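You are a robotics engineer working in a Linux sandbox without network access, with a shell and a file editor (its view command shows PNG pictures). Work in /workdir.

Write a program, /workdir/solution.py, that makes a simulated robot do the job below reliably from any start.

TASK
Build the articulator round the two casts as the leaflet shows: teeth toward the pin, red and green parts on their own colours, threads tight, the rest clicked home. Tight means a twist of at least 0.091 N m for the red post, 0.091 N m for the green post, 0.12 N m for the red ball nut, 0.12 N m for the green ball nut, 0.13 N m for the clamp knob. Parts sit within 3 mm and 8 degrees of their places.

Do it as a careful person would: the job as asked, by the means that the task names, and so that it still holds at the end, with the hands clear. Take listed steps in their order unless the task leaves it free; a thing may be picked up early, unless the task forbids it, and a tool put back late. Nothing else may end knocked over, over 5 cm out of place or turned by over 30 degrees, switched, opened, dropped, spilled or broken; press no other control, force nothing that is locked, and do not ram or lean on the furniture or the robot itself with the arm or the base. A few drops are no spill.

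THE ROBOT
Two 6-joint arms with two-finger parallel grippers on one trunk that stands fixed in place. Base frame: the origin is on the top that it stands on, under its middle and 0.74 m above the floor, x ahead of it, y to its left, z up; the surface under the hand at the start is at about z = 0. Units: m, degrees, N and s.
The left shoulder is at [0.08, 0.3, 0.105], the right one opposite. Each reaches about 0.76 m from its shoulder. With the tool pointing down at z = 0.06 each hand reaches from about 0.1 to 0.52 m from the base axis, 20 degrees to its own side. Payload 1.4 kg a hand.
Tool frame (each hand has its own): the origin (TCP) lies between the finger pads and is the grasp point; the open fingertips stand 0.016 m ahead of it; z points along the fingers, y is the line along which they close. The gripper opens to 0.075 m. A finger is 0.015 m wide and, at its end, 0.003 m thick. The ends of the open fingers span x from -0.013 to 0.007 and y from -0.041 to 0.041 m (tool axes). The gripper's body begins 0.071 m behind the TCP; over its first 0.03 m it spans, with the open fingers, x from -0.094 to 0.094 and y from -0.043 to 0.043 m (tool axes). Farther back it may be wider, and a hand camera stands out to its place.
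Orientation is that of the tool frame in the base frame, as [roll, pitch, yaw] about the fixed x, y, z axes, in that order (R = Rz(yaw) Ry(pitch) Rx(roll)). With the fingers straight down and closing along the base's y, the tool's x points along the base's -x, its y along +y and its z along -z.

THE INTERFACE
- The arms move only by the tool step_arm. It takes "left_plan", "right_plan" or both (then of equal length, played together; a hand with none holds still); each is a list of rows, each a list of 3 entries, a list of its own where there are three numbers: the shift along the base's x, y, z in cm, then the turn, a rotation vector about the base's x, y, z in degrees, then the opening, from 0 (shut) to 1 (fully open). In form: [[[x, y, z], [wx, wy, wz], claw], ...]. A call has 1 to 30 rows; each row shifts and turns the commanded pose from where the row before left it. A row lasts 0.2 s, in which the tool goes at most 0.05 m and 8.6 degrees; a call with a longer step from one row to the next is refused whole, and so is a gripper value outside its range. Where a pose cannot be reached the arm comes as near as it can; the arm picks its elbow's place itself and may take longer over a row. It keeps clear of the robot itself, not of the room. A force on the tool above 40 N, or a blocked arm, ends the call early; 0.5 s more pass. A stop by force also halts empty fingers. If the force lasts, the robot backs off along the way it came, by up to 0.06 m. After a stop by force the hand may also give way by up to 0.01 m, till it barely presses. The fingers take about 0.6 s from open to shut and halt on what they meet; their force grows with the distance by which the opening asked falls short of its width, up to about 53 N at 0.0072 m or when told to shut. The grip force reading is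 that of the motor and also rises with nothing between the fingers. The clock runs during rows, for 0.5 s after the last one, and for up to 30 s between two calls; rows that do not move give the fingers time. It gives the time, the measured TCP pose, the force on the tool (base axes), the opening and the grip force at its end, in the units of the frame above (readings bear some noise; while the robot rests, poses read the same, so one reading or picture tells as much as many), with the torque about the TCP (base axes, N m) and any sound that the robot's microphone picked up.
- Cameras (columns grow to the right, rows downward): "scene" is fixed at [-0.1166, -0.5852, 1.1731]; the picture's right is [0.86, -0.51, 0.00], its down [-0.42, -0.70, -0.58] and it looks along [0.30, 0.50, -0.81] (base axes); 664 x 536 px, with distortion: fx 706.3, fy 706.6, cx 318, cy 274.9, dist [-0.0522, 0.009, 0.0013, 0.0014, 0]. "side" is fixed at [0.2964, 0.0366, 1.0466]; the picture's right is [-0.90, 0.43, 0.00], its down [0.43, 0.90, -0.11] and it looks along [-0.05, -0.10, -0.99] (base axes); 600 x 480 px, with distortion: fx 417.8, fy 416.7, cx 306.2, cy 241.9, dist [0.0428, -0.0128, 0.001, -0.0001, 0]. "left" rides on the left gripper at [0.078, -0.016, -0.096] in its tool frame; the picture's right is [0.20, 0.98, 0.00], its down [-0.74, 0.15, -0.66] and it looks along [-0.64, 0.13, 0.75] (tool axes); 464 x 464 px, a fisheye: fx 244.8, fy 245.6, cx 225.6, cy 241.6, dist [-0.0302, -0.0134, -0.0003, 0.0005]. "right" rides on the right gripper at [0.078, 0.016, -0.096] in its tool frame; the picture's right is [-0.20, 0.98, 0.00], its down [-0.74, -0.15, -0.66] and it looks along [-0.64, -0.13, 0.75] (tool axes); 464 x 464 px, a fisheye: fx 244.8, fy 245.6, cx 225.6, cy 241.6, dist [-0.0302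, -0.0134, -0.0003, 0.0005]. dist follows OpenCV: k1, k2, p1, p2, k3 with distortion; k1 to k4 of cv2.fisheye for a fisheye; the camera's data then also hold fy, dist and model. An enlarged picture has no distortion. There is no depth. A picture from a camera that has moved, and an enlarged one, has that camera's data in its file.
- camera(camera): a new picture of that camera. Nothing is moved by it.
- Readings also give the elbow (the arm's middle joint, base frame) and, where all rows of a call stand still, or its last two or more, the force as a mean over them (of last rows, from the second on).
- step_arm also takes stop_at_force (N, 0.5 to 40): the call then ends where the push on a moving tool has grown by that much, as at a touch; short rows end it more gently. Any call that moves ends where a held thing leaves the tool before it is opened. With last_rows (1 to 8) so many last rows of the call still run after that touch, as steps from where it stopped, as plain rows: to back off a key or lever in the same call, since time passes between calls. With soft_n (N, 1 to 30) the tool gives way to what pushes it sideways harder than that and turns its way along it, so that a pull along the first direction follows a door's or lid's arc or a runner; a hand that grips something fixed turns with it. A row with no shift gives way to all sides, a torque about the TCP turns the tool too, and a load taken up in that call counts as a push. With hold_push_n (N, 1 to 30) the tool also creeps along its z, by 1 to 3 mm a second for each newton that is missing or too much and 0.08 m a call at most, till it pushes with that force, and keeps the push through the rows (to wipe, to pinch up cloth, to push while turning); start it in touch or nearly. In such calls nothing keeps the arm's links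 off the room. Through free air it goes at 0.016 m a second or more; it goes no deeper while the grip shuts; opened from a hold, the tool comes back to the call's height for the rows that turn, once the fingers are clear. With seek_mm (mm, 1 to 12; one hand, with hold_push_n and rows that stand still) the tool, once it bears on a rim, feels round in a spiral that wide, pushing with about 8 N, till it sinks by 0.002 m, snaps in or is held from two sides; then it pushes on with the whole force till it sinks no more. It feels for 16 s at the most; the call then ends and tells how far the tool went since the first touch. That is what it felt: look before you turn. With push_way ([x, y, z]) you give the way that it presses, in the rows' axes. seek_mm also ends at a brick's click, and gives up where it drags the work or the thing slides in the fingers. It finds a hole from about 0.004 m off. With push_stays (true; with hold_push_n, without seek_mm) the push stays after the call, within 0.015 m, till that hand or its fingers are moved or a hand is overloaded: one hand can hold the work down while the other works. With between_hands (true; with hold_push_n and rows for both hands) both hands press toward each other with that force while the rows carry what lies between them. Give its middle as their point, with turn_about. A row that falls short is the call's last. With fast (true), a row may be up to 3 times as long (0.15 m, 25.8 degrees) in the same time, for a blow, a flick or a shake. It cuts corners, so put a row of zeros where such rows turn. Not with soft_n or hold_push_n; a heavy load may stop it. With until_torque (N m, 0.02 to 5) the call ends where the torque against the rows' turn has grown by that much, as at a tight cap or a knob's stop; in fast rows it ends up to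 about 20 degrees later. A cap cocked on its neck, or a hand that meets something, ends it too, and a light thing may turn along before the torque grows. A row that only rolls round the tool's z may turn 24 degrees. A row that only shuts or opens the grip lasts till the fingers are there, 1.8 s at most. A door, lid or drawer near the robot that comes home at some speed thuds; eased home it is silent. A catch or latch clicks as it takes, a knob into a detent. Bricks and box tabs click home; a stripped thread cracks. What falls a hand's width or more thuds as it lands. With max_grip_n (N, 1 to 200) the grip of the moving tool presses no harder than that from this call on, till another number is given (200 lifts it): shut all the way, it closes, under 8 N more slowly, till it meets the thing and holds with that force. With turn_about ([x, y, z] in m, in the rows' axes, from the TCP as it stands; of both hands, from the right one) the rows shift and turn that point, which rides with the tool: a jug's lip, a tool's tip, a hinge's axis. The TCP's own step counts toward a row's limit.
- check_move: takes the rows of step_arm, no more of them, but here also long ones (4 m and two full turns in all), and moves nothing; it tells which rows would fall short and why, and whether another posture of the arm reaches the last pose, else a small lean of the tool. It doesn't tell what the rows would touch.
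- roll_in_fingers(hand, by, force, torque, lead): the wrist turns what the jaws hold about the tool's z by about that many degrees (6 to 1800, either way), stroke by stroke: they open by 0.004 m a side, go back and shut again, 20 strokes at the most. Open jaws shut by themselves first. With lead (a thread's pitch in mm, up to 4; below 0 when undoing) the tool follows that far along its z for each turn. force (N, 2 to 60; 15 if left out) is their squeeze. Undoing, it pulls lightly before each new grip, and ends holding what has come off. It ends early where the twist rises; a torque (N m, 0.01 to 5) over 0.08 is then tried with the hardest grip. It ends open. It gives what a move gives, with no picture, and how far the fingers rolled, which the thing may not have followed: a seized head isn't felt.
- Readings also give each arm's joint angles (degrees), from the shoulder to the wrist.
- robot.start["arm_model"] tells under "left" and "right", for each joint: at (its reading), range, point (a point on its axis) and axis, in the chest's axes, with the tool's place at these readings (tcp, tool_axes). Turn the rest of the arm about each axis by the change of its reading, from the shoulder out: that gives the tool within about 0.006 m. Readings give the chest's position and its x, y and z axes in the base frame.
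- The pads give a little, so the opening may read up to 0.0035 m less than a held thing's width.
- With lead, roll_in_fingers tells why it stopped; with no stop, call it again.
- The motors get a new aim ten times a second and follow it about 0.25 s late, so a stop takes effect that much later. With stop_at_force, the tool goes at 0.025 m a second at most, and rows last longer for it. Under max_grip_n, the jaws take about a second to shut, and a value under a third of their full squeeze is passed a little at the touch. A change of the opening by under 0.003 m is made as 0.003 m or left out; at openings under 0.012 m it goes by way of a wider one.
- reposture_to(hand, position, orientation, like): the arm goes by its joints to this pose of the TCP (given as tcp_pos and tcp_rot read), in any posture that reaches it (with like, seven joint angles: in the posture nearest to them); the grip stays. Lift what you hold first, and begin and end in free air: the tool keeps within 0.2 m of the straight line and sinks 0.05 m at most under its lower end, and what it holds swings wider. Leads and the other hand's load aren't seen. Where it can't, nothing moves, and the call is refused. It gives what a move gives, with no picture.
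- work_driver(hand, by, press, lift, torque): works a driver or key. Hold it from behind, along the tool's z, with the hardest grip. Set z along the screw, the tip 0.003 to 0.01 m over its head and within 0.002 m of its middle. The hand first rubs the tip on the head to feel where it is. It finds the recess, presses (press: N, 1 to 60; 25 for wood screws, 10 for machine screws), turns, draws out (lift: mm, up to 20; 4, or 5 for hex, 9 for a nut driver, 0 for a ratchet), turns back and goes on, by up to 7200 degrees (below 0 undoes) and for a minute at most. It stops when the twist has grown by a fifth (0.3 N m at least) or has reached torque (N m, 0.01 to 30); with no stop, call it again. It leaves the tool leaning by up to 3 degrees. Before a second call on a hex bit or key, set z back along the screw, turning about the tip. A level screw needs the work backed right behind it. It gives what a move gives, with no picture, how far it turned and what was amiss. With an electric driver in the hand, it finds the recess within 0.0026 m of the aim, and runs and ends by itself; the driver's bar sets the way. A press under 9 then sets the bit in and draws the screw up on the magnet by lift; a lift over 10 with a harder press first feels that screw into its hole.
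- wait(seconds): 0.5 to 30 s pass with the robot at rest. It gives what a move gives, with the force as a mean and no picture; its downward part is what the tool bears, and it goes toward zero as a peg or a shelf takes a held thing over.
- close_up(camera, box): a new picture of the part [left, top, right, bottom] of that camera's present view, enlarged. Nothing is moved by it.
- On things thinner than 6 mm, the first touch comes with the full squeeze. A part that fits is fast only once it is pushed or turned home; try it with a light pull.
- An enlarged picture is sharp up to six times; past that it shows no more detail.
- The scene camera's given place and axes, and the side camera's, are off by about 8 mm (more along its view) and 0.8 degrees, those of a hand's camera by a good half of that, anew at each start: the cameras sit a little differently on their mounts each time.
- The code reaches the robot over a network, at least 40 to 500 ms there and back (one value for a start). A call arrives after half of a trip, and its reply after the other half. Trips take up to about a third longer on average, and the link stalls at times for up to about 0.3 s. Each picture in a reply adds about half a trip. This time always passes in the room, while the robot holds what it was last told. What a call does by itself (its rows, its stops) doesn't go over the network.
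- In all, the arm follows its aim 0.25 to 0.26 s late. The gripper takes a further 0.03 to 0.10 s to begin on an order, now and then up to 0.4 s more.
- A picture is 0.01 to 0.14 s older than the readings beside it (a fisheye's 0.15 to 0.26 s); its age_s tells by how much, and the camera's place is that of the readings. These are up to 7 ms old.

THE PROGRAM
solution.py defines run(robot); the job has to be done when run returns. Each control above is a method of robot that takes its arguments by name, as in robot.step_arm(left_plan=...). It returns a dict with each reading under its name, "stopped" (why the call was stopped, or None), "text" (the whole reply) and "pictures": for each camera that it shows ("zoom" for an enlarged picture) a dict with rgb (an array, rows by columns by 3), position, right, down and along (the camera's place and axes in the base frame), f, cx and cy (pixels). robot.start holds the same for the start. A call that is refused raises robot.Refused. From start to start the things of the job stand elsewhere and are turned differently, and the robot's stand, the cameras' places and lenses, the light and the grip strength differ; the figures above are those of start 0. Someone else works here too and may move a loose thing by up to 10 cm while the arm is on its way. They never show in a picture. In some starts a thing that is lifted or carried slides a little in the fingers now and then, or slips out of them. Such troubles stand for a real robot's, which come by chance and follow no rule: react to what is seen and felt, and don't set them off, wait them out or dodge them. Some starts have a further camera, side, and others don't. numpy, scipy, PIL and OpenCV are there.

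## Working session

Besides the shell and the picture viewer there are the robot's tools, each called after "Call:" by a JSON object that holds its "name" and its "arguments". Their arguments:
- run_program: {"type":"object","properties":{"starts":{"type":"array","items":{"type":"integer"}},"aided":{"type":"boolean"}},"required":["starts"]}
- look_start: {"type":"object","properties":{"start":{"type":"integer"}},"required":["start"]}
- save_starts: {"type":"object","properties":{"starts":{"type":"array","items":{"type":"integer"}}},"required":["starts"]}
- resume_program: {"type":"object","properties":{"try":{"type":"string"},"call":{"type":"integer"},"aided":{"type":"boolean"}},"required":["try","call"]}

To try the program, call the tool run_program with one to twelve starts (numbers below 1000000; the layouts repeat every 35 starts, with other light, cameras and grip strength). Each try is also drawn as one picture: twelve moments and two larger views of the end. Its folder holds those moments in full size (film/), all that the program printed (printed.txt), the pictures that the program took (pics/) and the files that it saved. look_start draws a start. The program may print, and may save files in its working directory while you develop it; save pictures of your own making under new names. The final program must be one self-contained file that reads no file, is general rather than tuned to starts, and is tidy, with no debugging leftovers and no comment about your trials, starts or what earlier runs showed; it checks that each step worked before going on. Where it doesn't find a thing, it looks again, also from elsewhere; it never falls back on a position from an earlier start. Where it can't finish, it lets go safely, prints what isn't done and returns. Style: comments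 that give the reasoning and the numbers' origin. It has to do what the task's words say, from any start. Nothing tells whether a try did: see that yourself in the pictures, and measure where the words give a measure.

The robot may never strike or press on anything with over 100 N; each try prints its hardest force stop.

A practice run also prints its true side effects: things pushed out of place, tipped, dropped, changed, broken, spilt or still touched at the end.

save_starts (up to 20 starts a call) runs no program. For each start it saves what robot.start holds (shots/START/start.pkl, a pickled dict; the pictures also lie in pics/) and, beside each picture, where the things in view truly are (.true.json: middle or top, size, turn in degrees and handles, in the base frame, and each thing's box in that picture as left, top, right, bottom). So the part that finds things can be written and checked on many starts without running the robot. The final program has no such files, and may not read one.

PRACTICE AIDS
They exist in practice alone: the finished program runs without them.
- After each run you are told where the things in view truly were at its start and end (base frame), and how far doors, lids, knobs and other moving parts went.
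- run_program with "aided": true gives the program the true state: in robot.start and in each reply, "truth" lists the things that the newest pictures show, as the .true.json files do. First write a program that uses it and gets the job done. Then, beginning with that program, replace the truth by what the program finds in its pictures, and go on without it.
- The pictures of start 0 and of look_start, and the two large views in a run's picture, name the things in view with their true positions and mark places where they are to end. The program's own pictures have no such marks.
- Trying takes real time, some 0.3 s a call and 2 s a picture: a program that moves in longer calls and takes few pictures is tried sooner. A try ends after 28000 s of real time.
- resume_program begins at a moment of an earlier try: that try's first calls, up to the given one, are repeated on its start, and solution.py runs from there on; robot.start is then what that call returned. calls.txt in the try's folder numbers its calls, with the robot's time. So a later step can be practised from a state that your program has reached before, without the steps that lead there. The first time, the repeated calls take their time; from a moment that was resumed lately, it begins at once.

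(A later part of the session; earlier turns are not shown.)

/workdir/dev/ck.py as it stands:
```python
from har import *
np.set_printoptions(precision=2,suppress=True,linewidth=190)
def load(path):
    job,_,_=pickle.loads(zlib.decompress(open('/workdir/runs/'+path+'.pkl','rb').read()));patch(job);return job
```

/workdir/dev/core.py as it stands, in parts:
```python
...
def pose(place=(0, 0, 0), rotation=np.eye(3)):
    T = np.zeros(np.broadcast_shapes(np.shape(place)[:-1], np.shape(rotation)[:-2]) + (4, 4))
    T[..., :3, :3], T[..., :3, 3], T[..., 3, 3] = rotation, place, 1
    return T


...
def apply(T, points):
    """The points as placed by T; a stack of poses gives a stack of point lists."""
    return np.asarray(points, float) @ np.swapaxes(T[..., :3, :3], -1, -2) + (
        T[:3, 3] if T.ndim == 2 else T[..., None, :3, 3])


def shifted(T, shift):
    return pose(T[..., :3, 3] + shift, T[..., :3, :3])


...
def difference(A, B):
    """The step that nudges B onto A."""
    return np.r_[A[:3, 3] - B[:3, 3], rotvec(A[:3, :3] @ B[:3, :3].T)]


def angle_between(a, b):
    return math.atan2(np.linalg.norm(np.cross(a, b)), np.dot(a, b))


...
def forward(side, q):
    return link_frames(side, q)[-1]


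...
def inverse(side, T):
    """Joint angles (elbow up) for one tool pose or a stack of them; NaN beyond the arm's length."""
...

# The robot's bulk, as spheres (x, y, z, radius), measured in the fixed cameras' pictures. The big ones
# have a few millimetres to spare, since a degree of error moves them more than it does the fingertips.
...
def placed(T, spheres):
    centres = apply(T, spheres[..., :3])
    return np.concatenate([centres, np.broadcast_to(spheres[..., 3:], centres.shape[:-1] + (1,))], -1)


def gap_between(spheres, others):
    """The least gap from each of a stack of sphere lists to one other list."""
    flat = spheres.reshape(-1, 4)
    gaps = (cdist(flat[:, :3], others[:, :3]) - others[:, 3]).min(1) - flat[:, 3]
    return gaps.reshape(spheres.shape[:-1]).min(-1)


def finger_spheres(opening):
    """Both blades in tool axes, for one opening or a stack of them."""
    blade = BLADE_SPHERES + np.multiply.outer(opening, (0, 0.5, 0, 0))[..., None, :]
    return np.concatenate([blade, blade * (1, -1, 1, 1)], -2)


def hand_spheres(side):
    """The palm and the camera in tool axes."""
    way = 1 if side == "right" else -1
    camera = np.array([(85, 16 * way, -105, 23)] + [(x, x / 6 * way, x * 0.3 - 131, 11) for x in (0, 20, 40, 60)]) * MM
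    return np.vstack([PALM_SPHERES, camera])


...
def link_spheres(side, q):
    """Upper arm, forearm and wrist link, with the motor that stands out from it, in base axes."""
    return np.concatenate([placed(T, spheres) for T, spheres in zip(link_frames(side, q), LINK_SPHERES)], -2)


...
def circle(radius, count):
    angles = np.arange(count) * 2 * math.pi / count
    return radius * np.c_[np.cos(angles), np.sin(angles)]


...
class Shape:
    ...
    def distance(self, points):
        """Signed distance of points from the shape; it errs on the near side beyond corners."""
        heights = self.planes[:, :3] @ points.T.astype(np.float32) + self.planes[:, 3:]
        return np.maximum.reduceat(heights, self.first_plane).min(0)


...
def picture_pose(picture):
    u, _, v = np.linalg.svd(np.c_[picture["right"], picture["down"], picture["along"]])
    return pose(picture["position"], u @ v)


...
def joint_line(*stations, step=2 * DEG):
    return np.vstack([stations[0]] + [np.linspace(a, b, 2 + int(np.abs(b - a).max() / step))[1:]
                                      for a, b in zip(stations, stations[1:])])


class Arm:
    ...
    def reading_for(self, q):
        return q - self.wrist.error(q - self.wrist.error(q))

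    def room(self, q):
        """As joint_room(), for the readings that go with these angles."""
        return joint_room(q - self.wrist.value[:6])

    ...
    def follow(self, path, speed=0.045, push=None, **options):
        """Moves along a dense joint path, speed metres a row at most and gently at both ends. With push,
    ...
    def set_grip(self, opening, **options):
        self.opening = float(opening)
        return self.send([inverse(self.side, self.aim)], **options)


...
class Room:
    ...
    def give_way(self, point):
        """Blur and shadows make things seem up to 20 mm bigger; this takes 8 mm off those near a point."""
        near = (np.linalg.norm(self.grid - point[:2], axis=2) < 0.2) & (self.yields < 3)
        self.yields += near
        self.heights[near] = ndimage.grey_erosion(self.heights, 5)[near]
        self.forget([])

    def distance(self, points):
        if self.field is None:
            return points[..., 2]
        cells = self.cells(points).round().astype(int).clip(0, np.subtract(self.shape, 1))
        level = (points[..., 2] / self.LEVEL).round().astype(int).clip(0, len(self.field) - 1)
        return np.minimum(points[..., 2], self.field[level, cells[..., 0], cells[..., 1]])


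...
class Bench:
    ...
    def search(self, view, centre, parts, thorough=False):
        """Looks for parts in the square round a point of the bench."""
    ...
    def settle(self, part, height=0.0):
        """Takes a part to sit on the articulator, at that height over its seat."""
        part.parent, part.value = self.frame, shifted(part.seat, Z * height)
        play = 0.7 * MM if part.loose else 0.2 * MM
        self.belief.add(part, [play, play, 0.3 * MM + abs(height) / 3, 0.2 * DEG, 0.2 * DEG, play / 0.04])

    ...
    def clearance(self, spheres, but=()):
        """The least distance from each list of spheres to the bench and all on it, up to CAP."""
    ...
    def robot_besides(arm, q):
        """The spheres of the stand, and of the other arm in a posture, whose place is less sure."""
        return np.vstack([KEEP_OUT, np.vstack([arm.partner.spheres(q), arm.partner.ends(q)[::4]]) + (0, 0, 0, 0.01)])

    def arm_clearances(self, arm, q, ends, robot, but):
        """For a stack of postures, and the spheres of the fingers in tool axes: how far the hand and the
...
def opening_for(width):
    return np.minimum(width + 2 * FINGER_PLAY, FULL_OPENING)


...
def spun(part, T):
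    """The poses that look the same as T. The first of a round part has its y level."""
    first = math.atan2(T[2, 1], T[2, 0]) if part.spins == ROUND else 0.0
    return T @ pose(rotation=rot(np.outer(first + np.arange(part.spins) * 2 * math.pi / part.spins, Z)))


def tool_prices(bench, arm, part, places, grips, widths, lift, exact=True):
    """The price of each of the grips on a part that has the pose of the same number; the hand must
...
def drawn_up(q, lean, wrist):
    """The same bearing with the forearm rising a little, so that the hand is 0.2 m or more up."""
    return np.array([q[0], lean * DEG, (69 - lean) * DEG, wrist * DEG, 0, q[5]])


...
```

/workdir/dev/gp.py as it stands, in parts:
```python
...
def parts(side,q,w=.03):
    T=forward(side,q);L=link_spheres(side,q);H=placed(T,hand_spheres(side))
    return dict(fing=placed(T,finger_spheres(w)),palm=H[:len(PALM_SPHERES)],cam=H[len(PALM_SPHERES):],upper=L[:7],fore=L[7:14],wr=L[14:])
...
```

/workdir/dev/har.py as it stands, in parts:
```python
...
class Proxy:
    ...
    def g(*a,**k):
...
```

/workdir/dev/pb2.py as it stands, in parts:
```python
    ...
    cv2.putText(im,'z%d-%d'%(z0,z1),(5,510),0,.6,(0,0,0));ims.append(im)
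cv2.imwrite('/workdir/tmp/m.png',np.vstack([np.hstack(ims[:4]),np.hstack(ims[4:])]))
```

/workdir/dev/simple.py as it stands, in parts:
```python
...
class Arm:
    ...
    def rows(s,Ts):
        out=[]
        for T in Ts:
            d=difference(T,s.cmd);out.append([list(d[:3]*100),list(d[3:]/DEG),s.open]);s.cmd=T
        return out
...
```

```bash
cd /workdir/dev; cat > why2.py <<'E'
# best grips by their worst margin
from ck import *
def why(B,p,T,lift=DRAW,n=int(os.environ.get("N",5))):
    places=spun(p,T);g=p.grips
    for arm in B.arms:
        sp,gr=np.nonzero(np.abs(places[:,2,:3]@g.pose[:,:3,1].T)<(0.2 if p.spins==ROUND else .75))
        pr=tool_prices(B,arm,p,places[sp],g.pose[gr],g.width[gr],lift,False);k=np.flatnonzero(np.isfinite(pr))
        print(arm.side,len(k))
        if not len(k): continue
        tool=places[sp[k]]@g.pose[gr[k]];q=inverse(arm.side,tool);loc=finger_spheres(opening_for(g.width[gr[k]]));f=placed(tool,loc)
        th,ro=B.arm_clearances(arm,q,loc,B.robot_besides(arm,arm.partner.parking),[p])
        fi=B.clearance(f,[p]);be=np.min([B.clearance(f+(0,0,r,0),[p]) for r in(.005,.02,.04)],0)
        own=apply(g.pose[gr[k]],loc[...,:3]);own=(p.shape.distance(own.reshape(-1,3)).reshape(own.shape[:2])-loc[...,3]).min(1)
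        m=np.min([fi-.0006,be-.0006,th-.003,ro-.006,(own-.0035)*100],0)
        for j in np.argsort(-m)[:n]:
            hand=placed(tool[j],hand_spheres(arm.side))[None];links=link_spheres(arm.side,q[j][None])
            rb=B.robot_besides(arm,arm.partner.parking)
            d=dict(hand=gap_between(hand[:,:-5],KEEP_OUT)[0],cam=gap_between(hand[:,-5:],KEEP_OUT)[0],fin=gap_between(f[j][None],KEEP_OUT)[0],lnk=gap_between(links[:,4:],KEEP_OUT)[0],hown=gap_between(hand[:,:-5],links[0,:9])[0],cown=gap_between(hand[:,-5:],links[0,:9])[0],fown=gap_between(f[j][None],links[0,:7])[0])
            print(' m %.1f price %.1f tilt %.0f'%(m[j]/MM,pr[k[j]],angle_between(tool[j,:3,2],-Z)/DEG),(q[j]/DEG).round(),'fing %.1f beside %.1f things %.1f robot %.1f'%(fi[j]/MM,be[j]/MM,th[j]/MM,ro[j]/MM),' '.join('%s %.0f'%(a,b/MM) for a,b in d.items() if b<.02))
if __name__=='__main__':
    job=load(sys.argv[1]);B=job.bench;p=B.parts[int(sys.argv[2])];print('==',sys.argv[1],p.name)
    for k in range(int(os.environ.get('GW',0))): B.room.give_way(p.T[:3,3])
    if os.environ.get('DUE'):
        for o in B.parts[1:int(sys.argv[2])]: B.settle(o);o.home=True
    why(B,p,p.T)
E
for c in "030_start0/ck_01 6" "031_start1/ck_01 13" "030_start3/ck_01 7" "031_start7/ck_01 6" "032_start26/ck_01 8" "030_start11/ck_01 14" "033_start30/ck_01 7" "033_start32/ck_01 5" "033_start32/ck_01 7"; do GW=3 N=3 python3 why2.py $c; done
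```

```text
== 030_start0/ck_01 black plate
left 110
 m -1.1 price 1.0 tilt 7 [-21. -20. 147.  59.   3. -22.] fing 2.8 beside 7.8 things 20.0 robot 4.9 hown 13 cown 5 fown 14
 m -1.1 price 1.0 tilt 7 [-21. -20. 147.  59.   3. -22.] fing 2.8 beside 7.8 things 20.0 robot 4.9 hown 13 cown 5 fown 14
 m -1.7 price 1.2 tilt 22 [-16.  -1. 140.  62.   7. -16.] fing 1.4 beside 6.4 things 20.0 robot 4.3 cown 4
right 14
 m -2.4 price 3.9 tilt 29 [ 69.  50.  68.  50. -27. 116.] fing 1.1 beside 6.1 things 11.8 robot 3.6 fin 4
 m -2.4 price 3.9 tilt 29 [ 69.  50.  68.  50. -27. 116.] fing 1.1 beside 6.1 things 11.8 robot 3.6 fin 4
 m -7.8 price 2.3 tilt 37 [ 75.  53.  55.  53. -32. -56.] fing 1.2 beside 6.2 things 6.5 robot -1.8 fin -3
== 031_start1/ck_01 clamp knob
left 0
right 35
 m -37.0 price 2.6 tilt 42 [-37.  40.  82.  16.  -2. -18.] fing -14.0 beside -14.0 things -34.0 robot 121.8 
 m -37.0 price 2.6 tilt 42 [-37.  40.  82.  16.  -2. -18.] fing -14.0 beside -14.0 things -34.0 robot 121.8 
 m -37.0 price 2.6 tilt 42 [-37.  40.  82.  16.  -2. -18.] fing -14.0 beside -14.0 things -34.0 robot 121.8 
== 030_start3/ck_01 pin table
left 0
right 20
 m -3.0 price 1.5 tilt 10 [-13.  57.  44.  70.  -2. -14.] fing 1.4 beside 2.0 things 0.0 robot 118.5 
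 m -3.0 price 1.5 tilt 10 [-13.  57.  44.  70.  -2. -14.] fing 2.0 beside 2.0 things 0.0 robot 118.5 
 m -3.0 price 1.6 tilt 10 [-13.  57.  43.  70.  -2. -14.] fing 2.0 beside 2.0 things 0.0 robot 118.6 
== 031_start7/ck_01 black plate
left 110
 m -0.3 price 1.5 tilt 31 [ 35.   2. 143.  63.  13. -25.] fing 0.8 beside 5.8 things 20.0 robot 5.7 fin 6 hown 18 fown 11
 m -0.3 price 1.5 tilt 31 [ 35.   2. 143.  63.  13. -25.] fing 0.8 beside 5.8 things 20.0 robot 5.7 fin 6 hown 18 fown 11
 m -1.5 price 1.3 tilt 23 [ 32.  -7. 146.  62.  11. -29.] fing 1.5 beside 6.5 things 20.0 robot 4.5 fin 5 hown 8 fown 1
right 4
 m -20.9 price 2.8 tilt 37 [ 77.  56.  52.  39. -18. -25.] fing 0.9 beside 5.9 things 20.0 robot -14.9 hand 20 fin -3
 m -20.9 price 2.8 tilt 37 [ 77.  56.  52.  39. -18. -25.] fing 0.9 beside 5.9 things 20.0 robot -14.9 hand 20 fin -3
 m -33.9 price 2.8 tilt 37 [84. 53. 56. 35. 12. 17.] fing 1.0 beside 6.0 things 20.0 robot -27.9 hand -5 cam -9 fin -25
== 032_start26/ck_01 lower cast
left 74
 m -10.3 price 1.6 tilt 30 [-22.  -4. 148.  62. -16.  30.] fing 1.1 beside 6.1 things 20.0 robot -4.3 hand 17 fin -4 hown 1 cown -2 fown -5
 m -13.8 price 1.4 tilt 23 [-18. -13. 150.  62. -14.  35.] fing 1.7 beside 6.7 things 20.0 robot -7.8 hand 12 fin -6 hown -8 cown 5 fown -13
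 m -17.1 price 1.5 tilt 30 [ 37.   7. 137.  66.   4.  -8.] fing 1.2 beside 6.2 things 7.2 robot -11.1 fin -1 cown -11
right 1
 m -41.9 price 5.2 tilt 45 [83. 58. 52. 25. -2. -2.] fing 1.1 beside 6.1 things 6.6 robot -35.9 hand -20 cam -14 fin -31
== 030_start11/ck_01 support pin
left 2
 m -28.3 price 4.7 tilt 44 [-79.  61.  46.  31.  15.  16.] fing 1.1 beside 6.1 things 8.8 robot -22.3 hand 2 fin 5
 m -28.6 price 4.4 tilt 44 [-79.  60.  47.  30.  15.  16.] fing 2.6 beside 7.6 things 10.3 robot -22.6 hand 3 fin 6
right 35
 m -8.2 price 1.4 tilt 23 [-67. -11. 148.  62. -13.  32.] fing 3.3 beside 8.3 things 20.0 robot -2.2 hand 3 fin -3 hown -2 fown 8
 m -8.9 price 1.4 tilt 23 [-66. -11. 148.  62. -13.  32.] fing 1.4 beside 6.4 things 20.0 robot -2.9 hand 1 fin -4 hown -2 fown 9
 m -10.1 price 1.6 tilt 31 [-70.  -2. 146.  63. -15.  27.] fing 2.7 beside 7.7 things 20.0 robot -4.1 hand -1 fin -4 hown 7 fown 15
== 033_start30/ck_01 pin table
left 0
right 3
 m -4.2 price 2.4 tilt 31 [28. 58. 46. 46.  1.  2.] fing 0.9 beside 5.9 things -1.2 robot 118.3 
 m -6.6 price 2.4 tilt 30 [ 27.  59.  44.  48.  -7. -12.] fing 0.8 beside 5.8 things -3.6 robot 118.1 
 m -9.0 price 2.4 tilt 31 [29. 59. 42. 49. 10. 17.] fing 0.9 beside 5.9 things -6.0 robot 117.8 
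== 033_start32/ck_01 green ball nut
left 0
right 38
 m -2.9 price 0.7 tilt 37 [ -7.  -2. 137.   9.   8.  11.] fing -2.3 beside -1.0 things 10.8 robot 117.3 
 m -4.1 price 0.7 tilt 37 [ -7.  -2. 137.   9.   8.  11.] fing -3.5 beside -1.3 things 9.5 robot 117.4 
 m -5.1 price 0.7 tilt 37 [ -7.  -1. 137.   8.   8.  11.] fing -4.5 beside -1.7 things 8.3 robot 117.5 
== 033_start32/ck_01 pin table
left 41
 m -9.2 price 2.2 tilt 30 [ -71.   63.   44.   65.   29. -105.] fing 1.8 beside 6.8 things 13.5 robot -3.2 fin -1
 m -10.4 price 4.1 tilt 45 [-74.  61.  41.  61.  43.  67.] fing 1.7 beside 6.7 things 7.6 robot -4.4 fin -4
 m -14.8 price 4.0 tilt 45 [-75.  49.  66.  36.  37.  48.] fing 1.7 beside 6.7 things 7.5 robot -8.8 fin -9
right 351
 m -7.0 price 1.7 tilt 30 [ -5.  -0. 144.  64. -11.  20.] fing -5.4 beside -1.0 things 9.6 robot -1.0 fin -1 hown 9 cown 5 fown 10
 m -7.8 price 1.4 tilt 15 [  9. -16. 148.  63.  -5.  21.] fing 3.0 beside 8.0 things 20.0 robot -1.8 fin 3 hown -2 cown -0 fown 2
 m -7.8 price 1.5 tilt 23 [ -3. -10. 147.  63.  -9.  23.] fing 2.4 beside 7.4 things 20.0 robot -1.8 hand 19 fin -1 hown -2 cown 8 fown 1
```

```bash
cd /workdir; cat solution.py; cat dev/probe.py; ls dev; ls runs | tail -12
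```

```text
import sys; sys.path.insert(0,'/workdir/dev')
from probe import *
def run(robot):
    probe(robot,500,int(os.getcwd().split('start')[-1]))
from har import *
def gaps(side,q,w,other):
    T=forward(side,q);hand=placed(T,hand_spheres(side));f=placed(T,finger_spheres(w));links=link_spheres(side,q)
    outer=np.concatenate([hand,f,links[:,4:]],1)
    def own(s,last): return (np.linalg.norm(s[:,:,None,:3]-links[:,None,:last,:3],axis=3)-s[:,:,None,3]-links[:,None,:last,3]).min((1,2))
    return np.min([own(hand,9),own(f[:,::3],7),gap_between(outer,np.vstack([STAND_SPHERES,other]))],0),np.minimum((hand[...,2]-hand[...,3]).min(1),(f[...,2]-f[...,3]).min(1))
def sample(rng,side,n):
    kind=rng.integers(0,3,n);c=np.array([ARM_BASE[side]*(1,1,0),ARM_BASE[side]*(1,-1,0),(0,0,0)])[kind]
    p=c+np.c_[rng.uniform(-.1,.25,n),rng.uniform(-.25,.25,n),np.where(rng.random(n)<.7,rng.uniform(.015,.07,n),rng.uniform(.05,.3,n))]
    a=rng.uniform(0,2*np.pi,n);t=rng.uniform(0,60,n)*DEG
    R=rot(np.c_[np.cos(a)*t,np.sin(a)*t,0*t])@rot(np.outer(rng.uniform(0,2*np.pi,n),Z))@TOOL_DOWN
    q=inverse(side,pose(p,R));return q[(joint_room(q)>4*DEG)&(out(q)>.05)],kind[(joint_room(q)>4*DEG)&(out(q)>.05)]
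def out(q): return SHOULDER_OUT+UPPER_ARM*np.sin(q[:,1])+FOREARM*np.sin(q[:,1]+q[:,2]-FOREARM_KINK)+WRIST*np.sin(q[:,1:4].sum(1))
def probe(robot,secs,seed):
    rng=np.random.default_rng(seed);B=Bench(robot);t0=time.time();data=[]
    for arm in B.arms: arm.follow(joint_line(arm.wrist.q,drawn_up(arm.wrist.q,15,83),arm.parking))
    while time.time()-t0<secs:
        arm=B.arms[rng.integers(2)];side=arm.side;other=arm.partner.spheres(arm.partner.wrist.reading)
        w=rng.choice([.075,.075,.06,.035,.02,0.]);arm.set_grip(w)
        Q,K=sample(rng,side,6000);g,low=gaps(side,Q,w,other);ok=(g>.045)&(g<.065)&(low>0)
        for k in range(3):
          for A in Q[ok&(K==k)][:10]:
            TA=forward(side,A);S=rng.normal(0,1,(150,6))*np.r_[.025,.025,.015,8*DEG,8*DEG,8*DEG]
            Bq=inverse(side,pose(TA[:3,3]+S[:,:3],rot(S[:,3:])@TA[:3,:3]));Bq=Bq[(joint_room(Bq)>3*DEG)&(out(Bq)>.04)]
            if len(Bq)<10: continue
            g2,low2=gaps(side,Bq,w,other);pick=[]
            for target in rng.uniform(-.01,.045,10):
                j=np.abs(g2-target+(low2<-.01)*9).argmin()
                if j not in pick: pick.append(j)
            route=joint_line(arm.wrist.reading,drawn_up(A,-10,60),A,step=45*DEG)[1:]
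            if len(route)>10: continue
            seq=list(route)
            for j in pick: seq+=[Bq[j],A]
            T=arm.aim;rows=[];L=0;W=0
            for q in seq[:30]:
                n=forward(side,q);s=difference(n,T);T=n;L+=np.linalg.norm(s[:3]);W+=np.linalg.norm(s[3:])
                if L>3.9 or W>12.3: break
                rows.append([(s[:3]*100).tolist(),(s[3:]/DEG).tolist(),w/.075])
            try: r=robot.check_move(**{side+'_plan':rows})
            except robot.Refused as e: print(e);continue
            data.append((side,w,len(route),np.array(seq[:len(rows)]),r['text'],arm.partner.wrist.reading))
        pickle.dump(data,open('probe.pkl','wb'))
    print(len(data),data[-1][4])
__pycache__
allck.txt
build.py
cal1.py
cal3.py
cam.py
ck.py
conv.py
core.py
d1.py
d2.py
d3.py
dbg.py
ds.py
ed.py
exp.py
fg1.py
fr1.py
gp.py
gv.py
har.py
kinfit.py
lagfit.py
lay.py
lay1.py
leaf.py
lg.sh
mont.py
ms.py
ob.py
odd.py
orth.py
ov.py
p1.py
p2.py
pb.py
pb2.py
pb3.py
probe.py
rc.py
rm1.py
sf1.py
sf2.py
sf3.py
sf4.py
sf5.py
sf6.py
sf7.py
shapefit.py
simple.py
sm.py
snd.py
sv.py
t1.py
tru.py
tw.py
v1.py
w2.py
w3.py
w4.py
w5.py
w6.py
why.py
why2.py
033_start12
033_start20
033_start22
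033_start28
033_start29
033_start30
033_start32
033_start33
033_start34
033_start8
034_start0
034_start1
```

```bash
cd /workdir/dev; cat > crop.py <<'E'
# crops of the saved start pictures round a base point: crop.py start x y [start x y ...]
from ck import *
import json
a=sys.argv[1:];rows=[]
for s,x,y in zip(a[::3],a[1::3],a[2::3]):
    d=pickle.load(open('/workdir/shots/%s/start.pkl'%s,'rb'));ims=[]
    for c in('scene','side'):
        p=d['pictures'].get(c)
        if p is None: ims.append(np.zeros((300,300,3),np.uint8));continue
        l=apply(inv(picture_pose(p)),[float(x)/1e3,float(y)/1e3,0]);u,v=p['cx']+p['f']*l[0]/l[2],p['cy']+p['f']*l[1]/l[2];h=0.13*p['f']/l[2]
        M=np.array([[150/h,0,150-u*150/h],[0,150/h,150-v*150/h]]);im=cv2.warpAffine(p['rgb'],M,(300,300),flags=cv2.INTER_CUBIC)
        cv2.circle(im,(150,150),3,(255,0,255),1);cv2.putText(im,s+' '+c,(3,15),0,.5,(255,255,0),1);ims.append(im)
    rows.append(np.hstack(ims))
if len(rows)%2: rows.append(rows[0]*0)
cv2.imwrite('/workdir/tmp/m.png',np.vstack([np.hstack(rows[k:k+2]) for k in range(0,len(rows),2)])[...,::-1])
E
python3 crop.py 1 509 -646 3 536 -418 30 579 -28 32 391 -358 32 120 -257 26 137 341 11 143 -335 7 150 289
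```

```text
(no output)
```

View /workdir/tmp/m.png

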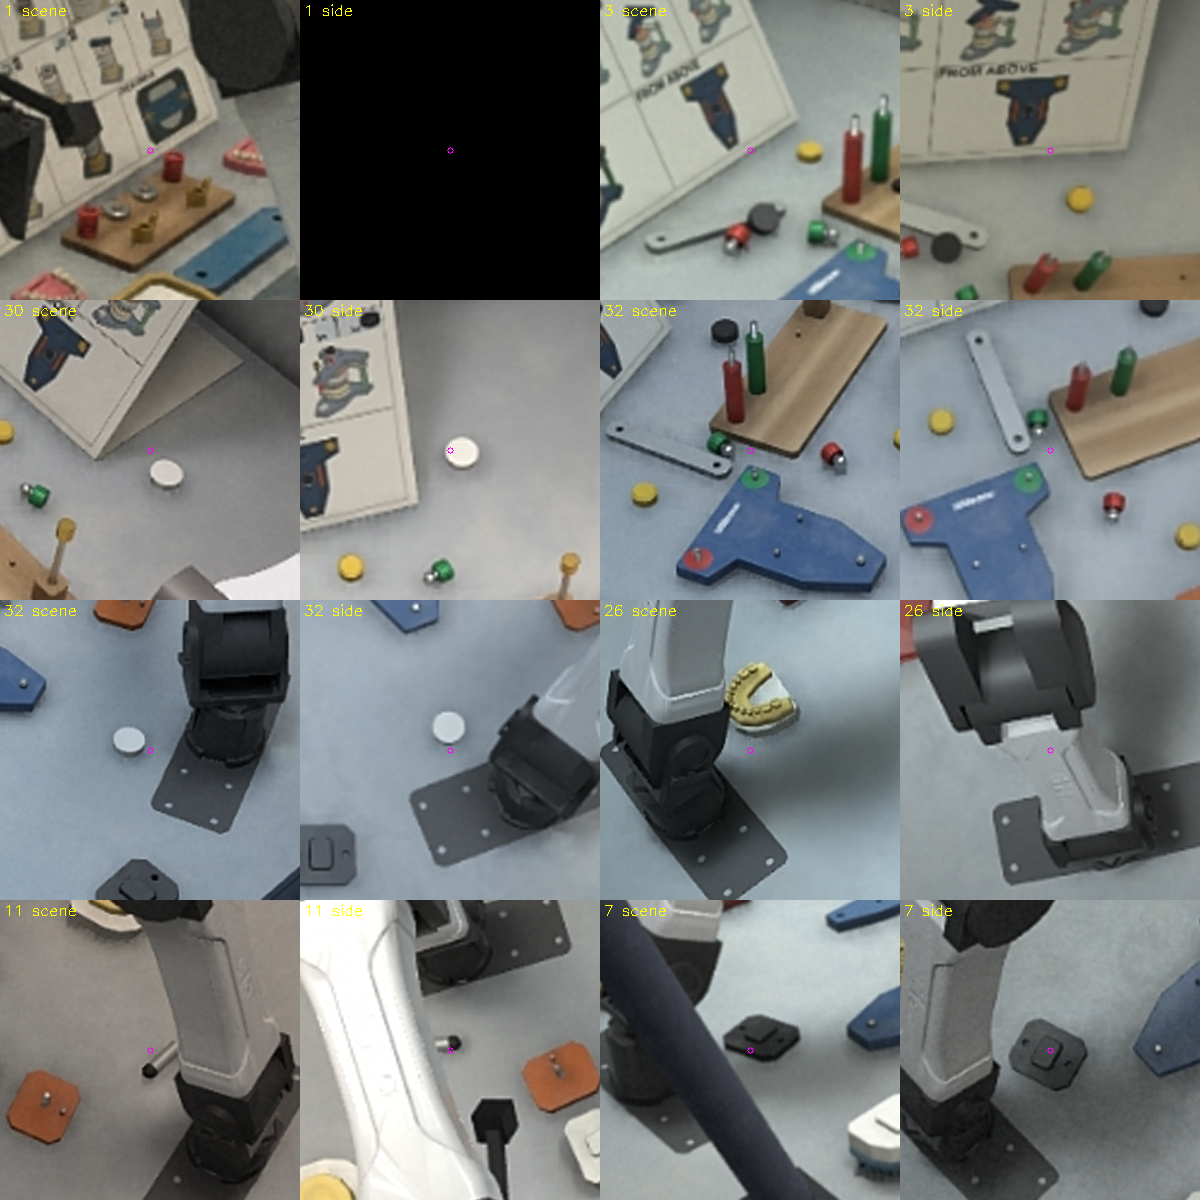

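```bash
cd /workdir/dev; cat pb.py; cat pb3.py | head -60
```

```text
from probe import *
np.set_printoptions(precision=2,suppress=True,linewidth=190)
def labels():
    o=[]
    for s in(0,1):
        for side,w,n,seq,text,oq in pickle.load(open(f'/workdir/runs/034_start{s}/probe.pkl','rb')):
            m=re.search(r'short: row ([\d, ]+) \(row \d+: ([^;]*);',text);bad={int(x)-1 for x in m.group(1).split(',')} if m else set()
            if bad and min(bad)<n: 
                o.append((side,w,seq[min(bad)],2,m.group(2),oq));continue
            for k in range(n,len(seq),2):
                if k-1 in bad: break
                o.append((side,w,seq[k],int(k in bad),m.group(2) if m and k==min(bad) else '',oq))
    return o
def groups(side,q,w,oq):
    q=q[None];T=forward(side,q);hs=placed(T,hand_spheres(side))[0];f=placed(T,finger_spheres(w))[0];L=link_spheres(side,q)[0]
    oside='left' if side=='right' else 'right';n=len(STAND_SPHERES)-6;feet=STAND_SPHERES[n:]
    OL=link_spheres(oside,oq)
    A=dict(blade=f[f[:,3]<.012],fbase=f[f[:,3]>=.012],palm=hs[:20],motor=hs[20:23],cam=hs[23:24],stalk=hs[24:],wrist=L[14:],fore=L[7:14])
    Bs=dict(mastlow=STAND_SPHERES[:3],mast=STAND_SPHERES[3:n],ownfoot=feet[feet[:,1]*ARM_BASE[side][1]>0],otherfoot=feet[feet[:,1]*ARM_BASE[side][1]<0],ownupper=L[:7],ownfore=L[7:9],otherupper=OL[:7],otherfore=OL[7:],plate=PLATE_SPHERES)
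    return {(a,b):gap_between(x[None],y)[0] for a,x in A.items() for b,y in Bs.items() if not(a in('wrist','fore') and b in('ownupper','ownfore','ownfoot'))}
if __name__=='__main__':
    o=labels();import collections;print(len(o),collections.Counter((x[3],x[4]) for x in o))
    rows=[groups(x[0],x[2],x[1],x[5]) for x in o];keys=list(rows[0]);M=np.array([[r[k] for k in keys] for r in rows])/MM;y=np.array([x[3] for x in o])
    pickle.dump((o,keys,M,y),open('/workdir/tmp/pb.pkl','wb'))
    for j,k in enumerate(keys):
        sel=(M.argmin(1)==j)&(y<2)
        if sel.sum()>15: print(k,sel.sum(),' '.join('%d:%s'%(lo,'%.0f%%'%(100*y[s].mean()) if (s:=sel&(M[:,j]>=lo)&(M[:,j]<lo+8)).sum()>3 else '-') for lo in range(-16,50,8)))
from pb import *
from scipy.optimize import minimize
o,keys,M,y=pickle.load(open('/workdir/tmp/pb.pkl','rb'))
keep=np.flatnonzero((y<2));rng=np.random.default_rng(0);keep=keep[(y[keep]==1)|(rng.random(len(keep))<.4)];o=[o[k] for k in keep];y=y[keep];M=M[keep]
sub=np.r_[0,3,12,15,20,23,28,30,31,32,34,35,36,37,38,39,40,42,44];sub=np.r_[sub,sub+45]
S=[];U=[];OU=[]
for x in o:
    T=forward(x[0],x[2]);L=link_spheres(x[0],x[2]);m=(1,1 if x[0]=='left' else -1,1,1)
    S.append(np.vstack([placed(T,finger_spheres(x[1])[sub]),placed(T,hand_spheres(x[0])),L[7:]])*m);U.append(L[[0,6]]*m);OU.append(link_spheres('left' if x[0]=='right' else 'right',x[5])[[0,6]]*m)
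S=np.array(S,np.float32)*1000;U=np.array(U,np.float32)*1000;OU=np.array(OU,np.float32)*1000
n=len(sub);grp=np.r_[np.where(S[0,:n,3]<12,0,1),[2]*20,[3]*3,4,[5]*4,[7]*7,[6]*3];names='blade fbase palm motor cam stalk wrist fore'.split()
P=S[...,:3];R=S[...,3]
def seg(a,b,P=P):
    a=np.asarray(a,np.float32);b=np.asarray(b,np.float32);d=b-a;t=(((P-a)*d).sum(-1)/(d*d).sum(-1)).clip(0,1);return np.linalg.norm(P-a-t[...,None]*d,axis=-1)
Pa=P.copy();Pa[...,1]=np.abs(Pa[...,1])
def gmin(D): return np.stack([(D-R)[:,grp==g].min(1) for g in range(8)],1)
own=seg(U[:,None,0,:3],U[:,None,1,:3]);own[:,grp>=6]=999;own=gmin(own);oth=gmin(seg(OU[:,None,0,:3],OU[:,None,1,:3]))
mast=gmin(seg((0,0,0),(-297,0,900)))
import functools
@functools.lru_cache(50)
def cap(a,b,mirror): return gmin(seg(a,b,Pa if mirror else P))
p0=dict(cz=30,cl=70,cr=47,cx=60,fr=45,fz=100,mr=32,bx=0,bz=30,br=55,up=43,ou=43,blade=0,fbase=0,palm=0,motor=0,cam=0,stalk=0,wrist=0,fore=0)
def gap(p,each=False):
    m=np.array([p[k] for k in names])
    G=np.array([cap((p['cx'],300-p['cl'],p['cz']),(p['cx'],300+p['cl'],p['cz']),1)-p['cr'],cap((60,300,0),(60,300,p['fz']),1)-p['fr'],mast-p['mr'],cap((p['bx'],0,0),(p['bx'],0,p['bz']),0)-p['br'],own-p['up'],oth-p['ou']])-m
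    return G if each else G.min((0,2))
def loss(p): return np.logaddexp(0,np.where(y,1,-1)*gap(p)/3).mean()
p=dict(p0);best=loss(p)
for step in(8,4,2,2,1,1):
    for it in range(3):
        for k in p:
            if k=='palm': continue
            for s in(step,-step):
                while 1:
                    q=dict(p);q[k]+=s
                    if q['bz']<1 or q['fz']<1: break
                    l=loss(q)
                    if l<best-1e-5: best,p=l,q
                    else: break
    print(step,round(best,4),p,flush=True)
g=gap(p);print(' '.join('%d:%.0f%%(%d)'%(lo,100*y[s].mean(),s.sum()) for lo in range(-16,30,4) if (s:=(g>=lo)&(g<lo+4)).any()))
G=gap(p,True);a=G.min(2).argmin(0);b=G.min(0).argmin(1)
import collections;print(collections.Counter((a[k],names[b[k]]) for k in np.flatnonzero((g>8)&(y==1))))
```

```bash
cd /workdir/dev; cat > probe2.py <<'E'
from ck import *
CASES=[("030_start0/ck_01",6),("031_start7/ck_01",6),("032_start26/ck_01",8),("030_start11/ck_01",14),("033_start32/ck_01",7),("032_start16/ck_01",8)]
def cands(B,p,play,n=60):
    places=spun(p,p.T);g=p.grips;out=[]
    for arm in B.arms:
        sp,gr=np.nonzero(np.abs(places[:,2,:3]@g.pose[:,:3,1].T)<(0.2 if p.spins==ROUND else .75))
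        pr=tool_prices(B,arm,p,places[sp],g.pose[gr],g.width[gr],DRAW,False);k=np.flatnonzero(np.isfinite(pr))
        if not len(k): continue
        w=np.minimum(g.width[gr[k]]+2*play,.075)
        tool=places[sp[k]]@g.pose[gr[k]];q=inverse(arm.side,tool);loc=finger_spheres(w);f=placed(tool,loc)
        th,ro=B.arm_clearances(arm,q,loc,B.robot_besides(arm,arm.partner.parking),[p]);fi=B.clearance(f,[p])
        up=inverse(arm.side,shifted(tool,Z*.05));seen=set()
        for j in np.argsort(-ro):
            key=tuple((q[j]/(2*DEG)).round())
            if fi[j]>0 and th[j]>0 and key not in seen and ro[j]>-.035 and not np.isnan(up[j]).any():
                seen.add(key);out.append((ro[j],arm.side,w[j],arm.reading_for(q[j]),arm.reading_for(up[j]),angle_between(tool[j,:3,2],-Z)/DEG))
    return sorted(out,key=lambda c:-c[0])[:n]
def probe(robot):
    B0=Bench(robot);data=[]
    for arm in B0.arms: arm.follow(joint_line(arm.wrist.q,drawn_up(arm.wrist.q,15,83),arm.parking))
    for path,i in CASES:
        B=load(path).bench;p=B.parts[i]
        for play in(.005,.003):
            o=[]
            for ro,side,w,q,up,tilt in cands(B,p,play,24):
                arm=B0.arms[side=='right']
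                if abs(arm.opening-w)>.003: arm.set_grip(w)
                T=arm.aim;rows=[]
                for x in list(joint_line(arm.wrist.reading,drawn_up(q,-10,60),up,step=30*DEG)[1:])+[(up+q)/2,q]:
                    n=forward(side,x);s=difference(n,T);T=n;rows.append([(s[:3]*100).tolist(),(s[3:]/DEG).tolist(),w/.075])
                try: t=robot.check_move(**{side+'_plan':rows})['text']
                except robot.Refused as e: t='refused'
                m=re.search(r'short: row ([\d, ]+) \(row \d+: ([^;]*);',t);bad=[int(x)-len(rows) for x in m.group(1).split(',')] if m else []
                o.append('%s%.0f/%.0f%s'%(side[0],ro/MM,tilt,'' if not bad else 'X' if bad==[0] else 'XX' if 0 in bad else 'x'));data.append((path,play,ro,side,w,q,bad))
            print(path,p.name,play,' '.join(o))
    pickle.dump(data,open('probe2.pkl','wb'))
E
cat > ../solution.py <<'E'
import sys; sys.path.insert(0,'/workdir/dev')
from probe2 import *
def run(robot):
    probe(robot)
E
```

```text
(no output)
```

Call:
{"name": "run_program", "arguments": {"starts": [0]}}

```text
start 0: the program ran to its end; ended at 229 s after 390 calls; force stops 0; side effects: none; picture: runs/035_start0/film.png
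truly, at the start (base frame, m): lower articulator frame middle [0.3, 0.13, 0.014], turned -90.0 degrees; black mounting plate middle [0.155, 0.236, 0.007], turned 43.0 degrees; yellow lower cast middle [0.26, 0.365, 0.017], turned 82.0 degrees; blue upper cast middle [0.12, -0.125, 0.021], turned -12.0 degrees; orange mounting plate middle [0.259, -0.059, 0.015], turned 162.0 degrees; cross bar middle [0.45, 0.133, 0.004], turned -153.0 degrees; upper articulator frame middle [0.392, 0.321, 0.01], turned -89.0 degrees; guide pin middle [0.387, -0.166, 0.061], turned -88.0 degrees; pin table middle [0.461, 0.216, 0.005], turned 112.0 degrees; red post middle [0.381, 0.002, 0.05], turned -88.0 degrees; green post middle [0.382, -0.04, 0.05], turned -88.0 degrees; red ball nut middle [0.416, 0.155, 0.009], turned -72.0 degrees; green ball nut middle [0.452, -0.232, 0.009], turned -77.0 degrees; clamp knob middle [0.266, 0.02, 0.007], turned 85.0 degrees; joint cap middle [0.311, -0.153, 0.011], turned -154.0 degrees; joint cap middle [0.155, 0.01, 0.006], turned 154.0 degrees
truly, at the end (base frame, m): lower articulator frame middle [0.3, 0.13, 0.014], turned -90.0 degrees; black mounting plate middle [0.155, 0.236, 0.007], turned 43.0 degrees; yellow lower cast middle [0.26, 0.365, 0.017], turned 82.0 degrees; blue upper cast middle [0.12, -0.125, 0.021], turned -12.0 degrees; orange mounting plate middle [0.259, -0.059, 0.015], turned 162.0 degrees; cross bar middle [0.45, 0.133, 0.004], turned -153.0 degrees; upper articulator frame middle [0.392, 0.321, 0.01], turned -89.0 degrees; guide pin middle [0.387, -0.166, 0.061], turned -88.0 degrees; pin table middle [0.461, 0.216, 0.005], turned 112.0 degrees; red post middle [0.381, 0.002, 0.05], turned -88.0 degrees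; green post middle [0.382, -0.04, 0.05], turned -88.0 degrees; red ball nut middle [0.416, 0.155, 0.009], turned -72.0 degrees; green ball nut middle [0.452, -0.232, 0.009], turned -77.0 degrees; clamp knob middle [0.266, 0.02, 0.007], turned 85.0 degrees; joint cap middle [0.311, -0.153, 0.011], turned -154.0 degrees; joint cap middle [0.155, 0.01, 0.006], turned 154.0 degrees
 l-16/7XX l-17/14XX r-17/29 l-17/22XX l-17/29XX l-17/1XX l-17/1X r-19/22
031_start7/ck_01 black plate 0.005 l6/31x l5/23XX l-2/16XX l-3/31 l-3/15XX l-9/7XX l-9/22XX l-10/23 l-11/8XX l-11/7X l-14/1X l-14/16 r-15/37XX l-15/8 l-17/14XX l-17/1XX l-17/1XX l-18/1XX l-24/7XX l-24/8XX l-25/7XX l-25/22XX l-27/15XX l-27/7XX
031_start7/ck_01 black plate 0.003 l7/31x l6/23XX l-2/16XX l-3/31 l-3/15XX l-9/7XX l-9/22XX l-10/23 l-11/8XX l-11/7X r-13/37XX l-14/1X l-14/16 l-15/8 l-17/14XX l-17/1XX l-17/1XX l-18/1XX l-24/7XX l-24/8XX l-25/7XX l-25/22XX r-26/37XX l-27/15XX
032_start26/ck_01 lower cast 0.005 l-4/30XX l-8/23XX l-15/15XX l-15/8XX l-17/0XX l-19/0XX l-19/0XX l-20/8XX l-22/15XX l-22/15XX l-23/0XX l-23/30X l-24/7XX l-26/8XX l-26/8XX l-26/8XX l-26/8XX l-26/0XX l-26/15XX l-27/8XX l-27/0XX l-27/22XX l-29/23XX l-29/15XX
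032_start26/ck_01 lower cast 0.003 l-3/30XX l-8/23XX l-11/7X l-11/7X l-15/15XX l-15/8XX l-17/0XX l-19/0XX l-19/0XX l-20/8XX l-22/15XX l-22/15XX l-23/0XX l-23/30X l-24/7XX l-25/0XX l-26/0XX l-26/8XX l-26/8XX l-26/22XX l-26/8XX l-26/8XX l-26/15XX l-27/8XX
030_start11/ck_01 support pin 0.005 r-2/23 r-4/31X r-10/16XX r-13/29XX r-17/8XX r-19/22XX r-19/22XX r-22/1XX r-22/14XX l-22/44XX l-23/44XX r-23/1XX r-23/7XX r-24/7XX r-26/7XX r-26/7XX r-26/1XX r-26/14XX r-26/29XX r-27/29XX r-27/14XX r-27/1XX r-27/22XX r-27/16XX
030_start11/ck_01 support pin 0.003 r-2/23 r-2/31X r-10/16XX r-13/29XX r-17/8XX r-19/22XX r-19/22XX r-22/1XX r-22/14XX l-22/44XX l-23/44X r-23/1XX r-23/7XX r-24/7XX r-26/7XX r-26/7XX r-26/1XX r-26/14XX r-26/29XX r-27/29XX r-27/14XX r-27/1XX r-27/22XX r-27/16XX
033_start32/ck_01 pin table 0.005 r-2/15 r-2/23 r-2/23 r-3/30 r-3/23 r-3/23 l-3/30 r-4/30 l-9/45 l-11/38 r-12/8X l-12/45 r-13/15 r-13/15 r-13/8 r-13/8 l-13/38 l-14/45 l-14/38 l-14/38 r-14/22XX l-14/38 l-14/30 r-15/0X
033_start32/ck_01 pin table 0.003 r-2/15 r-2/23 r-2/23 r-3/30 r-3/23 r-3/23 l-3/30 r-4/30 l-8/45 l-9/38 l-10/45 l-12/38 l-12/45 r-12/8X l-12/38 l-12/38 l-12/38 l-13/30 r-13/15 r-13/15 r-13/8 r-13/8 r-14/22XX r-15/0X
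032_start16/ck_01 lower cast 0.005 l11/15 l11/23 l9/8x l9/8x l-1/15XX l-1/8XX l-1/8XX l-2/0XX l-2/0XX l-5/23XX l-7/30XX l-9/0XX l-10/30 r-10/45XX l-11/7XX l-11/7XX l-12/7XX r-13/38XX l-13/7XX l-15/15XX l-16/0XX l-16/8XX l-16/7XX l-17/7XX
032_start16/ck_01 lower cast 0.003 l11/15 l11/23 l9/8 l9/8 l-1/15XX l-1/8XX l-1/8XX l-2/0XX l-2/0XX l-5/23XX l-7/30X r-8/45XX l-9/0XX l-10/30 r-11/38XX l-11/7XX l-11/7XX l-12/7XX l-13/7XX l-15/15XX l-16/0XX l-16/8XX l-16/7XX l-17/7XX
```

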